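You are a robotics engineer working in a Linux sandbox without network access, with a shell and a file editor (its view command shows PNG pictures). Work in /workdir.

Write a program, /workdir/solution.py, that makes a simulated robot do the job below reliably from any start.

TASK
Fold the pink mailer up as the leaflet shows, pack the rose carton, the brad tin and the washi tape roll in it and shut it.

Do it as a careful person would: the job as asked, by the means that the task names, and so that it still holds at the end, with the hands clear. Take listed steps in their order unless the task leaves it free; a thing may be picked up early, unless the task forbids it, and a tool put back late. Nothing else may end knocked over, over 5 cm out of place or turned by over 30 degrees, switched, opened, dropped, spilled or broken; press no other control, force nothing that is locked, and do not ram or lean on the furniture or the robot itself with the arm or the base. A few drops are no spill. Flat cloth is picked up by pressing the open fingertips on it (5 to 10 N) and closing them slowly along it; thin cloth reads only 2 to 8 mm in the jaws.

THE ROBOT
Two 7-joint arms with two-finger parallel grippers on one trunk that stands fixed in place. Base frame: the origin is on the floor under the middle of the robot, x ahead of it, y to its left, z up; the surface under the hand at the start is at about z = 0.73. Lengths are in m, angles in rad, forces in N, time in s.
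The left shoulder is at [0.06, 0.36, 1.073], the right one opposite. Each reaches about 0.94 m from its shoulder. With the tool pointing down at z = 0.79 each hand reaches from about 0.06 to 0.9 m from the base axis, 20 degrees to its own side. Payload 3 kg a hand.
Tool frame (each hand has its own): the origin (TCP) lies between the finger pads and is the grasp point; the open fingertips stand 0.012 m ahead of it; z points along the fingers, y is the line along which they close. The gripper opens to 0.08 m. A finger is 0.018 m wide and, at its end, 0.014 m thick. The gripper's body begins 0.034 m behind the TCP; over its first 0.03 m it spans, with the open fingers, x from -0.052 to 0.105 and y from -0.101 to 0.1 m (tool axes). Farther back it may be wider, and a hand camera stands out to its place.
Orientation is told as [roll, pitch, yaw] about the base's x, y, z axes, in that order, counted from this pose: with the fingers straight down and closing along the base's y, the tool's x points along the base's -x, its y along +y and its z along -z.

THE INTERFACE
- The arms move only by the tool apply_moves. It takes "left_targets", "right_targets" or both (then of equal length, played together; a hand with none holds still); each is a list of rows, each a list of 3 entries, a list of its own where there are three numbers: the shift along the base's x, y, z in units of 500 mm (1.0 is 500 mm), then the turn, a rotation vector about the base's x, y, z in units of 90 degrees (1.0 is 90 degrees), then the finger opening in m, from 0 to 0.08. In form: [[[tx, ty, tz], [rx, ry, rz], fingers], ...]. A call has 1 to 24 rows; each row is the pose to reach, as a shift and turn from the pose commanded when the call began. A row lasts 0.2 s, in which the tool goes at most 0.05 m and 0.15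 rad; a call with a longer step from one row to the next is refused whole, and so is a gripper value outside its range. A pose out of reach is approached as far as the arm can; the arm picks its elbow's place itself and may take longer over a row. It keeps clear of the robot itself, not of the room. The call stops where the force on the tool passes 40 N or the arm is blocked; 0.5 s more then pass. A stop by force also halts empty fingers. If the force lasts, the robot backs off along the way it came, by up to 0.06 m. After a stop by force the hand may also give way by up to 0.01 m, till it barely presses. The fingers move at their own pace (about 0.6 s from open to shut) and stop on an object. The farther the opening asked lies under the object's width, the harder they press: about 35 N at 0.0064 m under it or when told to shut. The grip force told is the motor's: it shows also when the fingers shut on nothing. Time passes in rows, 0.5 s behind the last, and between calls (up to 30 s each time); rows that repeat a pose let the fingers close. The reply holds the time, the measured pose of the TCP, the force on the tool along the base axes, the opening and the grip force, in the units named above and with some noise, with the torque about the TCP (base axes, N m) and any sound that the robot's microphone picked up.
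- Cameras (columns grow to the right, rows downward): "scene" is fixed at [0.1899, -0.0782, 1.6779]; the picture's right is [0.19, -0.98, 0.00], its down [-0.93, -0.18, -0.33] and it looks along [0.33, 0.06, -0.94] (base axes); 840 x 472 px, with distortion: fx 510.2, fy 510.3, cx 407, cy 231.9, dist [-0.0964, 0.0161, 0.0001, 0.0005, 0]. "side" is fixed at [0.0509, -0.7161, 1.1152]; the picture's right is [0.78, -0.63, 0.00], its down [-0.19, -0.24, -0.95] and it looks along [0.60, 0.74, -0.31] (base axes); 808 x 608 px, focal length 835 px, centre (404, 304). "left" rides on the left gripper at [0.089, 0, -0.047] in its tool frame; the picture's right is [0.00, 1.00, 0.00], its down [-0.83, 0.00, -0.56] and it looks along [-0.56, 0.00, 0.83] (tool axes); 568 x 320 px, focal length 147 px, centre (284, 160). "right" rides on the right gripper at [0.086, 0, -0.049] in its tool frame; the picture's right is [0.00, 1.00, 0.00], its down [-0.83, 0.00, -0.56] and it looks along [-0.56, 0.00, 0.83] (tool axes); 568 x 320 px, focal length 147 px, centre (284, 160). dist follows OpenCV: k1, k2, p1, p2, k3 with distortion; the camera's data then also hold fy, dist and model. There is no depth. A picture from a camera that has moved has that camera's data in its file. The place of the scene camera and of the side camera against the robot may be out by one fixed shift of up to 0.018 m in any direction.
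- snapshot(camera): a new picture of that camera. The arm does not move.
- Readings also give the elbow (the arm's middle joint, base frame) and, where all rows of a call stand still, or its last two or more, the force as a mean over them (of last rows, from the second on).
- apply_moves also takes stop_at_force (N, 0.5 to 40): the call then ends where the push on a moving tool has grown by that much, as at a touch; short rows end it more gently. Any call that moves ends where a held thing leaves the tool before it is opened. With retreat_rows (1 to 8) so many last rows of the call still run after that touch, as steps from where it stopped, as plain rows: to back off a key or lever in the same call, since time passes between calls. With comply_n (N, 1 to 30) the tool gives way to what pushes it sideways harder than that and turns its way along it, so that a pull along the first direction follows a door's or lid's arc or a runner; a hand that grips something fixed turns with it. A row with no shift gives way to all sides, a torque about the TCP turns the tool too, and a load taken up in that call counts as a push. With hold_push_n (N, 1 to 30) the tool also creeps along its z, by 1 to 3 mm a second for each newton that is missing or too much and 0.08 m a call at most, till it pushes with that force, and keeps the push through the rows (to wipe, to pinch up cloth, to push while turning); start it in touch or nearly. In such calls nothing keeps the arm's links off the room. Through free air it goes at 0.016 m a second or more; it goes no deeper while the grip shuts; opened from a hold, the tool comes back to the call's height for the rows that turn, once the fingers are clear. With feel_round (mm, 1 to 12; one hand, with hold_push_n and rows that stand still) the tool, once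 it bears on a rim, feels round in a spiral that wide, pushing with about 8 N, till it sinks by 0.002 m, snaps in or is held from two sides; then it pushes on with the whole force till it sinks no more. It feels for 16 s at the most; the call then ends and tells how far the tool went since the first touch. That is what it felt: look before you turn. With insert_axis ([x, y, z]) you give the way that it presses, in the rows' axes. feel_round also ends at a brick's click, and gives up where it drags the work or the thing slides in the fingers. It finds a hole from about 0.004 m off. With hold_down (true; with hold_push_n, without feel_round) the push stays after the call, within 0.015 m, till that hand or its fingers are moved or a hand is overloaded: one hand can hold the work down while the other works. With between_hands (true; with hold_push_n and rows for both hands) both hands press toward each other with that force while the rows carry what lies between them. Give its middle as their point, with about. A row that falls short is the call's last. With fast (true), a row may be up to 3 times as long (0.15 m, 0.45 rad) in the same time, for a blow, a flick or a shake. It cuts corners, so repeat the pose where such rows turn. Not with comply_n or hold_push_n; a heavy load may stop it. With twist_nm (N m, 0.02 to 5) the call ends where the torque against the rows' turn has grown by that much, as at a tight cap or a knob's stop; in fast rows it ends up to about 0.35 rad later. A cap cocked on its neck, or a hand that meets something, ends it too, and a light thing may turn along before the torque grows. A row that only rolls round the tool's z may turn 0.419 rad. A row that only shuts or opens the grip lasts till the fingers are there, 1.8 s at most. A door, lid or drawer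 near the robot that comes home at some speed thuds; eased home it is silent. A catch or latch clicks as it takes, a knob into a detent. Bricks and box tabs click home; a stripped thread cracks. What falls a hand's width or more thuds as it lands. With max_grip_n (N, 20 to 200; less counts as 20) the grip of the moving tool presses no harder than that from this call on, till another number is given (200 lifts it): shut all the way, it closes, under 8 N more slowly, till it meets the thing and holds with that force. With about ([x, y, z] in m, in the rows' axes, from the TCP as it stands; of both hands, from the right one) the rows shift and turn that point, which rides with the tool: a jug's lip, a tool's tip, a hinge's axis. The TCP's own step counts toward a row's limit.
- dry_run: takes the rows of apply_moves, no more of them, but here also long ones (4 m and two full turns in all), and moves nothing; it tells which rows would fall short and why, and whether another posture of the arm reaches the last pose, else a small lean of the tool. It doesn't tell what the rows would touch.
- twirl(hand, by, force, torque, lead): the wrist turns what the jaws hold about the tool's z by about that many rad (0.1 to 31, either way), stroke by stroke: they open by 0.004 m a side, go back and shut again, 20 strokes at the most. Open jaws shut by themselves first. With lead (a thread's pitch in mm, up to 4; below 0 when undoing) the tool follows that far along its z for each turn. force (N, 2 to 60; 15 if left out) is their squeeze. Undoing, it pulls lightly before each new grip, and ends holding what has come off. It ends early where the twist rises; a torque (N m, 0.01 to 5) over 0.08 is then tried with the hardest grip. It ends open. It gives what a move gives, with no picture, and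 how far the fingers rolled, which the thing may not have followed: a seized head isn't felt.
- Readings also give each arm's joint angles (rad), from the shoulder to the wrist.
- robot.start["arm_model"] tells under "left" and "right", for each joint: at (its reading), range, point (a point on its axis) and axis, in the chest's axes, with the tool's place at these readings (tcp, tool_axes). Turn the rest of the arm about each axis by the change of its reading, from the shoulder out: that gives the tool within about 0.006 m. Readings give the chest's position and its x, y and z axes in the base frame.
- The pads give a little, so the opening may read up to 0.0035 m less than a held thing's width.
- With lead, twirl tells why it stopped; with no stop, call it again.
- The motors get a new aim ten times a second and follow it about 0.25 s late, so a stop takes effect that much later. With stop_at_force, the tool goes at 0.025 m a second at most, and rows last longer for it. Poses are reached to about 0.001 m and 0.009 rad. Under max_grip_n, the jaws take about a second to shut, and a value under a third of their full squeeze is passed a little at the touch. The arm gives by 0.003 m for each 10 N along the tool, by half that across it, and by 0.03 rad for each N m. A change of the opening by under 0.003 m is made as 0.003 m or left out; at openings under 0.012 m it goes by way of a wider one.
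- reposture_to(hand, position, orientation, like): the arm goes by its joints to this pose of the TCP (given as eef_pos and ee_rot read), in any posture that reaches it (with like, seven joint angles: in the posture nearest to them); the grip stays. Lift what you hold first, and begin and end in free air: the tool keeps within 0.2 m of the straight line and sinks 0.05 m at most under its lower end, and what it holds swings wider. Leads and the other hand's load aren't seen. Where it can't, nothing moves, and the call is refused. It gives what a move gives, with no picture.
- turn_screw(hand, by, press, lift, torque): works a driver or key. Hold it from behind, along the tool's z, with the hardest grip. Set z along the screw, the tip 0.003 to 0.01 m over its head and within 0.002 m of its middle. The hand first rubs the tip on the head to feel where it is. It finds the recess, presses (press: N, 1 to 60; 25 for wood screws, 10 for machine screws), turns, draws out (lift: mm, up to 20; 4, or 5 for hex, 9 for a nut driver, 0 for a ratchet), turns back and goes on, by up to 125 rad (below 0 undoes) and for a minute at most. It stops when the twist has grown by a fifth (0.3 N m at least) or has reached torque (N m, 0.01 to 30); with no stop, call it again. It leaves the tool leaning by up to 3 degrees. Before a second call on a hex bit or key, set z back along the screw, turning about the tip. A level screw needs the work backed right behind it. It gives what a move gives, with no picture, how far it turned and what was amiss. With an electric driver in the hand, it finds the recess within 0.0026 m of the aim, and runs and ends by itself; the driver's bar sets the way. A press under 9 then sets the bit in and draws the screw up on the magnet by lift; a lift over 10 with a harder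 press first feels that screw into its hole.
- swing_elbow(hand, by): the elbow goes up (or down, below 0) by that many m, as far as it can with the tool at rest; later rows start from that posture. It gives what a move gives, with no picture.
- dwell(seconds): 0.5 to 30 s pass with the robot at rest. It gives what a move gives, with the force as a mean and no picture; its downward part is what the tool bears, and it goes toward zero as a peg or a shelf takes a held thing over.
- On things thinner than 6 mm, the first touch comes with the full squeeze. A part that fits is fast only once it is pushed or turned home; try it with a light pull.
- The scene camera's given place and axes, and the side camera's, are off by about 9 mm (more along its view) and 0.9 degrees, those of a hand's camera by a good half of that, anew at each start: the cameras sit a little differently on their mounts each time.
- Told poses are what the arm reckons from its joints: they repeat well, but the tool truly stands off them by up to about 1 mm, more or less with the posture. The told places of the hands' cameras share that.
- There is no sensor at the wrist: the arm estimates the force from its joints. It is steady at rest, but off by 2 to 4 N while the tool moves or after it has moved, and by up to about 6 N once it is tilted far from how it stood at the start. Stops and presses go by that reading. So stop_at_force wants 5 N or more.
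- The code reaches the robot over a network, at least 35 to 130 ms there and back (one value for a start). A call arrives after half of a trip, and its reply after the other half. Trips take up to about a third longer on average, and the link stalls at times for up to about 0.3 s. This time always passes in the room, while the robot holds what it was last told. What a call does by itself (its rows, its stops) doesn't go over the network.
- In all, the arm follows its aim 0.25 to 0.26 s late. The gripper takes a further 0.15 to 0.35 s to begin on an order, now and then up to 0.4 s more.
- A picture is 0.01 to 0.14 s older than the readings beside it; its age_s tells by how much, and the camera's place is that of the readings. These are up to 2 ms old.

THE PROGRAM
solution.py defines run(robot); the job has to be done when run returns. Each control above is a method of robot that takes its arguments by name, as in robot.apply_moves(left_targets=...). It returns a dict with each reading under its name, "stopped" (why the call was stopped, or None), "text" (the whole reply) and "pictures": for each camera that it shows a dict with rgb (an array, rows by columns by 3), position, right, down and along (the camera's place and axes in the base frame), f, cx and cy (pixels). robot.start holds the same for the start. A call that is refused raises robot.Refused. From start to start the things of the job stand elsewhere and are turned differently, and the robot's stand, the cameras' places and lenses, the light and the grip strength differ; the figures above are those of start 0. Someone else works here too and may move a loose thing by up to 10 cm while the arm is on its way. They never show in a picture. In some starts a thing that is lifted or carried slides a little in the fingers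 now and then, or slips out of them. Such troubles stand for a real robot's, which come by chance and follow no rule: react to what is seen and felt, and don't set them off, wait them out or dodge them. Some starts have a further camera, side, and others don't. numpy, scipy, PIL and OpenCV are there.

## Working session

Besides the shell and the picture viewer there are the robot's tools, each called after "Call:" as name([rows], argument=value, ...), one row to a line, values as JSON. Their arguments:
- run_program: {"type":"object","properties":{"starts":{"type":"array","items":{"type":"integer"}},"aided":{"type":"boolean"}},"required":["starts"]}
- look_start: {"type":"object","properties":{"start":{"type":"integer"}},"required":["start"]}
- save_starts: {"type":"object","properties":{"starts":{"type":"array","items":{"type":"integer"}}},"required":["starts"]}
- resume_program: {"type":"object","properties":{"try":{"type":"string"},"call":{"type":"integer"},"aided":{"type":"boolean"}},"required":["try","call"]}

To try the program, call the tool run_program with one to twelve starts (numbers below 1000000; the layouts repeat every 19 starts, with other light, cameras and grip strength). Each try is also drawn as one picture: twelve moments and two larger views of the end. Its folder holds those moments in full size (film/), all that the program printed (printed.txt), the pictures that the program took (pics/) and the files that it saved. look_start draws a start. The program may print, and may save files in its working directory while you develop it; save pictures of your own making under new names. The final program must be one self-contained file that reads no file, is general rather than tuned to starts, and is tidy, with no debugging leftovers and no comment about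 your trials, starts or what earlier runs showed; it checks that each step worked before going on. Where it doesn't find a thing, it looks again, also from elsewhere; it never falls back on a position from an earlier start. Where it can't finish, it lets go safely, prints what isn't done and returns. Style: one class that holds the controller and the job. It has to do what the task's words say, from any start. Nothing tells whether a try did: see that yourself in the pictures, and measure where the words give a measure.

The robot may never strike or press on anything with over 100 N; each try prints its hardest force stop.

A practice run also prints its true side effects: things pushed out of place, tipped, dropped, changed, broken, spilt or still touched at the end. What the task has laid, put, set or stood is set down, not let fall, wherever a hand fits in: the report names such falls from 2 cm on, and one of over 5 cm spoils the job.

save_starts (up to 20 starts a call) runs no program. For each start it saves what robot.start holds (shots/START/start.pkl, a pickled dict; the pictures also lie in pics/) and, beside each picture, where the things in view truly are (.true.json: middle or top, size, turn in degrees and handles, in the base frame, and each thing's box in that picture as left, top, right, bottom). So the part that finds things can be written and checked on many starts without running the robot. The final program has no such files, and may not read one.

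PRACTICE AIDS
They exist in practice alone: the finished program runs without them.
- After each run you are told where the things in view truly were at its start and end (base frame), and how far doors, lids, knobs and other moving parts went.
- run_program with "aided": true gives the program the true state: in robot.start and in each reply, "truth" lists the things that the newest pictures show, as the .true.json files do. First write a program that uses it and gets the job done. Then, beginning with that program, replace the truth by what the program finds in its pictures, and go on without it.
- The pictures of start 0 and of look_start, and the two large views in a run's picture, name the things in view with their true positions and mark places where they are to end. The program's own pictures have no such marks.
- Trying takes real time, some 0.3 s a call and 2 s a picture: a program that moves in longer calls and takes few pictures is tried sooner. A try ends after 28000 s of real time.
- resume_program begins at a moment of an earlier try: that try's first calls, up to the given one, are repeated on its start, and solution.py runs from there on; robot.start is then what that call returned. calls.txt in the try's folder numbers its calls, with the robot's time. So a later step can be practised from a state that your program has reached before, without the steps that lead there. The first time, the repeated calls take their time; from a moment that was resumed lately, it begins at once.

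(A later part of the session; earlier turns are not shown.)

```bash
cd /workdir; wc -l src/*
```

```text
  151 src/1_geometry.py
  169 src/2_control.py
  344 src/3_vision.py
   49 src/4_things.py
  366 src/5_fold.py
  167 src/6_shut.py
   77 src/7_run.py
 1323 total
```

```bash
cd /workdir; cat src/1_geometry.py src/2_control.py
```

```text
"""Fold the pink mailer as its leaflet shows, pack three things in it and shut it.

Lengths are in mm and angles in degrees. The world frame is the robot's base frame with z = 0 on the table.
The box frame has its origin under the middle of the mailer's floor, X to its right and Y toward its lid.
A pose is a tuple of the TCP's place, the tool's axes and the opening of the jaws.
"""
import re
from contextlib import suppress

import cv2
import numpy as np
from scipy.spatial.transform import Rotation

TABLE_HEIGHT = 0.73
ATTEMPTS = 6
HANDS = ('left', 'right')
SIDES = {-1: 'left', 1: 'right'}
DOWN = np.diag([-1., 1., -1.])
FLIP_X, FLIP_Y = np.diag([-1., 1., 1.]), np.diag([1., -1., 1.])
interp = np.interp


def vec(*values):
    return np.array(values, float)


def sin(degrees):
    return np.sin(np.radians(degrees))


def cos(degrees):
    return np.cos(np.radians(degrees))


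def about(axis, degrees):
    cross = np.array([[0, -axis[2], axis[1]], [axis[2], 0, -axis[0]], [-axis[1], axis[0], 0]])
    return np.eye(3) + sin(degrees) * cross + (1 - cos(degrees)) * cross @ cross


def rx(degrees):
    return about((1, 0, 0), degrees)


def ry(degrees):
    return about((0, 1, 0), degrees)


def rz(degrees):
    return about((0, 0, 1), degrees)


def turn_between(start, end):
    """The rotation vector, in rad, from one orientation to another."""
    return Rotation.from_matrix(end @ start.T).as_rotvec()


def wrap(degrees, period=360):
    return (degrees + period / 2) % period - period / 2


def sweep(start, end, step):
    """Evenly spaced values after start, up to end."""
    return list(np.linspace(start, end, int(abs(end - start) / step) + 2)[1:])


def touching(point, axes, spot, opening):
    """The pose that puts a spot of the hand, given in the tool frame, on a point."""
    return vec(*point) - axes @ vec(*spot), axes, opening


def shifted(pose, x=0., y=0., z=0.):
    return pose[0] + vec(x, y, z), pose[1], pose[2]


def drawn_back(pose, distance):
    return pose[0] - distance * pose[1][:, 2], pose[1], pose[2]


def settling(pose, depth):
    """Poses that come down to a surface ever more slowly, and end so far under it."""
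    return [shifted(pose, z=height) for height in [40, 22, 12, 7, 4] + sweep(4, -depth, .8)]


def jaws(pose, *openings):
    """The same pose with each of these openings."""
    return [(pose[0], pose[1], opening) for opening in openings]


def cut_pattern():
    """Each panel of the flat blank: its parent, a point on its crease, the way it extends, and its outline."""
    def flip(outline, x, y=1):
        return [(a * x, b * y) for a, b in outline]

    ear = [(80, 54), (126.3, 54.5), (126.3, 86), (102, 101.8), (80, 101.8)]
    wing = [(72, 108), (85, 112), (97, 120), (107, 132), (115, 150), (115, 181.5), (72, 198)]
    tuck = [(68, 204), (68, 232), (62, 244), (50, 250)]
    inner = [(143, 48), (194, 46), (194, 8), (197, 8)]
    panels = {
        'floor': (None, None, None, [(-83.2, -51.5), (83.2, -51.5), (83.2, 51.5), (-83.2, 51.5)]),
        'front': ('floor', (0, -51.5), (0, -1), [(-80, -51.5), (-80, -104), (80, -104), (80, -51.5)]),
        'back': ('floor', (0, 51.5), (0, 1), [(-80, 51.5), (-80, 104.4), (80, 104.4), (80, 51.5)]),
        'lid': ('back', (0, 104.4), (0, 1), [(-72, 104.4), (-72, 204), (72, 204), (72, 104.4)]),
        'tuck': ('lid', (0, 204), (0, 1), tuck + flip(tuck, -1)[::-1]),
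    }
    for side, name in SIDES.items():
        for part, parent, crease, outline in (
                ('front ear', 'front', 80, flip(ear, 1, -1)),
                ('back ear', 'back', 80, ear),
                ('wing', 'lid', 72, wing),
                ('outer', 'floor', 83.2, [(83.2, -52), (136.2, -52), (136.2, 52), (83.2, 52)]),
                ('top', f'{name} outer', 136.2, [(136.2, -50), (143, -49), (143, 49), (136.2, 50)]),
                ('inner', f'{name} top', 143, inner + flip(inner, 1, -1)[::-1])):
            panels[f'{name} {part}'] = (parent, (side * crease, 0), (side, 0), flip(outline, side))
    return panels


PANELS = cut_pattern()
CARD = 3.
SIDE_CHAIN = (53, 6.8, 51)
LID_CHAIN = (53, 99.6, 46)
THINGS = {'rose carton': (54, 40, 21), 'brad tin': (44, 44, 20), 'washi tape roll': (44, 44, 20)}


def panel_frames(folds):
    """For each panel, the rotation and shift that take it from the flat blank to these fold angles."""
    frames = {'floor': (np.eye(3), np.zeros(3))}
    for name, (parent, crease, way, _) in PANELS.items():
        if parent:
            turn, pivot = about((way[1], -way[0], 0), folds.get(name, 0)), vec(*crease, CARD / 2)
            axes, shift = frames[parent]
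            frames[name] = (axes @ turn, shift + axes @ (pivot - turn @ pivot))
    return frames


def on_panel(name, folds, point):
    axes, shift = panel_frames(folds)[name]
    return axes @ vec(*point) + shift


def chain_end(lengths, angles, tilt=90, below=0., squeeze=0.):
    """Where a fingertip bears on the end of a chain of panels, as (outward, up) from the chain's first crease.

    The finger leans by tilt; its tip lies so far below the card's end and presses into it by squeeze."""
    point, heading = vec(0, CARD / 2), 0
    for length, angle in zip(lengths, angles):
        heading += angle
        point = point + length * vec(cos(heading), sin(heading))
    along, finger = vec(cos(heading), sin(heading)), max(heading, 90 - tilt)
    return point + CARD / 2 * vec(along[1], -along[0]) - below * vec(cos(finger), sin(finger)) - squeeze * along


class MailerPacker:
    """Drives both arms, keeps track of the mailer in the cameras, and does the job step by step."""

    def __init__(self, robot):
        self.robot = robot
        self.reading = robot.start
        self.arms = robot.start['arm_model']
        self.chest = vec(*robot.start['chest position'])
        self.aim = {hand: self.measured(hand) for hand in HANDS}
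        self.mounts = {camera: np.zeros(6) for camera in HANDS + ('scene',)}
        self.box = None
        self.folds = {name: 0. for name in PANELS if name != 'floor'}
        self.holder = None
        self.grip_box = None
        self.grip_angle = None
        self.pressing = None
        self.clicked = False
        self.locked = set()
        self.obstacles = None
        self.board = None
        self.contents = {}
        self.pattern, self.rim = self.sample_pattern()

    # ------------------------------------------------------------------ arm control

    def measured(self, hand):
        place = (vec(*self.reading[f'{hand}_eef_pos']) - vec(0, 0, TABLE_HEIGHT)) * 1000
        axes = Rotation.from_euler('xyz', self.reading[f'{hand}_ee_rot']).as_matrix() @ DOWN
        return place, axes, self.reading[f'{hand}_opening'] * 1000

    def force(self, hand):
        return vec(*self.reading[f'{hand}_ft_force'])

    def relax(self, *hands):
        """Note that these hands are now told to stay where they are."""
        for hand in hands:
            self.aim[hand] = self.measured(hand)[:2] + self.aim[hand][2:]

    def world(self, pose, side=1, box=None):
        """A pose in the box frame, mirrored for the box's left side, in the world frame."""
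        x, y, yaw = self.box if box is None else box
        place, axes, opening = pose
        if side < 0:
            place, axes = FLIP_X @ place, FLIP_X @ axes @ FLIP_Y
        return vec(x, y, 0) + rz(yaw) @ place, rz(yaw) @ axes, opening

    def plan_rows(self, paths, step, turn_step):
        """Cut the hands' paths into rows that are short enough."""
        rows, last = [], {hand: self.aim[hand] for hand in paths}
        for poses in zip(*paths.values()):
            goal = dict(zip(paths, poses))
            turns = {hand: turn_between(last[hand][1], goal[hand][1]) for hand in paths}
            count = max(int(max(np.linalg.norm(goal[hand][0] - last[hand][0]) / step,
                                np.degrees(np.linalg.norm(turns[hand])) / turn_step)) + 1 for hand in paths)
            for share in np.arange(1, count + 1) / count:
                rows.append({hand: (last[hand][0] + share * (goal[hand][0] - last[hand][0]),
                                    Rotation.from_rotvec(share * turns[hand]).as_matrix() @ last[hand][1],
                                    goal[hand][2]) for hand in paths})
            last = goal
        return rows

    def move(self, paths, step=45, turn_step=8, leeway=16, **options):
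        """Take one or both hands through lists of world poses. Raises where an arm is stopped or falls short."""
        rows, resumed = self.plan_rows(paths, step, turn_step), 0
        while rows:
            batch = rows[:-(-len(rows) // -(-len(rows) // 24))]
            targets = {f'{hand}_targets': [
                [((row[hand][0] - self.aim[hand][0]) / 500).tolist(),
                 (turn_between(self.aim[hand][1], row[hand][1]) / (np.pi / 2)).tolist(),
                 float(np.clip(row[hand][2], 0, 80)) / 1000] for row in batch] for hand in batch[0]}
            self.reading = self.robot.apply_moves(**targets, **options)
            self.aim.update(batch[-1])
            self.clicked |= 'click' in self.reading['text']
            stopped = self.reading['stopped']
            if not stopped:
                rows = rows[len(batch):]
                if any(np.linalg.norm(self.measured(hand)[0] - self.aim[hand][0]) > leeway for hand in batch[0]):
                    raise RuntimeError('an arm fell short of its aim')
                continue
            wanted = dict(self.aim)
            self.relax(*HANDS)
            resumed += 1
            if 'left the tool' not in stopped or resumed > 8:
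                raise RuntimeError(stopped)
            # Card that slides out from between the pads ends a call, and takes the push off both hands.
            row = re.search(r'row (\d+)', stopped)
            rest = rows[int(row.group(1)) - 1 if row else len(batch) - 1:]
            hands = [hand for hand in HANDS if hand != self.pressing]
            rows = self.plan_rows({hand: [r.get(hand, wanted[hand]) for r in rest] for hand in hands}, step, turn_step)

    def go(self, hand, poses, side=1, **options):
        """Take one hand through poses in the box frame."""
        self.move({hand: [self.world(pose, side) for pose in poses]}, **options)

    def lift(self, hand, height, **options):
        self.move({hand: [shifted(self.aim[hand], z=height)]}, **options)

    def creep(self, hand, step, wanted, count):
        """Repeat a small step till the hand reads this force against it. Tells whether it does."""
        against = -step / np.linalg.norm(step)
        for _ in range(count):
            if self.force(hand) @ against < wanted:
                self.move({hand: [shifted(self.aim[hand], *step)]})
        return self.force(hand) @ against >= wanted

    def press_down(self, hand, wanted, reach, step=1.):
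        return self.creep(hand, vec(0, 0, -step), wanted, int(reach / step))

    def arm_at(self, hand, joints):
        """The TCP, the tool's axes, and a point and the axis of each joint, at these joint angles."""
        model = self.arms[hand]
        turn, shift, points, axes = np.eye(3), self.chest.copy(), [], []
        for point, axis, angle in zip(np.array(model['point']), np.array(model['axis']), joints - model['at']):
            axis = axis / np.linalg.norm(axis)
            points.append(turn @ point + shift)
            axes.append(turn @ axis)
            joint = about(axis, np.degrees(angle))
            shift, turn = shift + turn @ (point - joint @ point), turn @ joint
        tool = Rotation.from_matrix(np.transpose(model['tool_axes'])).as_matrix()
        return turn @ model['tcp'] + shift, turn @ tool, np.array(points), np.array(axes)

    def elbow_swing(self, hand, joints):
        """How far the elbow is swung outward from above the line from shoulder to wrist."""
        points = self.arm_at(hand, joints)[2]
        line = (points[5] - points[0]) / np.linalg.norm(points[5] - points[0])
        up = vec(0, 0, 1) - line * line[2]
        out = np.cross(up, line) * (1 if hand == 'left' else -1)
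        return np.degrees(np.arctan2((points[3] - points[0]) @ out, (points[3] - points[0]) @ up))

    def joints_for(self, hand, place, axes, swing):
        """Joint angles for a TCP pose in the base frame, with the elbow swung out, found from a plain posture."""
        joints = vec(.1, .4, 0, 2.2, 0, .6, 0)
        first_place, first_axes = self.arm_at(hand, joints)[:2]
        first_swing, turn = self.elbow_swing(hand, joints), turn_between(first_axes, axes)
        for share in np.arange(1, 9) / 8:
            goal_place = first_place + share * (place - first_place)
            goal_axes = Rotation.from_rotvec(share * turn).as_matrix() @ first_axes
            goal_swing = first_swing + min(1, 2 * share) * (swing - first_swing)
            for _ in range(25):
                tcp, tool, points, hinges = self.arm_at(hand, joints)
                now = self.elbow_swing(hand, joints)
                error = np.r_[goal_place - tcp, .3 * turn_between(tool, goal_axes), .003 * (goal_swing - now)]
                if np.linalg.norm(error) < (3e-4 if share == 1 else 5e-3):
                    break
                slope = [30 * (self.elbow_swing(hand, joints + 1e-4 * unit) - now) for unit in np.eye(7)[:4]]
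                jacobian = np.vstack([np.cross(hinges, tcp - points).T, .3 * hinges.T, slope + [0, 0, 0]])
                change = jacobian.T @ np.linalg.solve(jacobian @ jacobian.T + 1e-4 * np.eye(7), error)
                joints = joints + change * min(1, .3 / np.abs(change).max())
        middle = np.mean(self.arms[hand]['range'][6])
        joints[6] = middle + wrap(joints[6] - middle, 2 * np.pi)
        return joints

    def swing_to(self, hand, pose, swing=45):
        """Go through free air to a world pose, with the elbow out so that the forearms keep apart."""
        place = pose[0] / 1000 + vec(0, 0, TABLE_HEIGHT)
        try:
            self.reading = self.robot.reposture_to(
                hand=hand, position=place.tolist(),
                orientation=Rotation.from_matrix(pose[1] @ DOWN).as_euler('xyz').tolist(),
                like=self.joints_for(hand, place, pose[1], swing).tolist())
        except self.robot.Refused:
            self.move({hand: [pose]}, step=30)
            return
        self.relax(hand)
        if self.reading['stopped']:
            self.relax(*HANDS)
            raise RuntimeError(self.reading['stopped'])
        self.move({hand: [pose]})
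```

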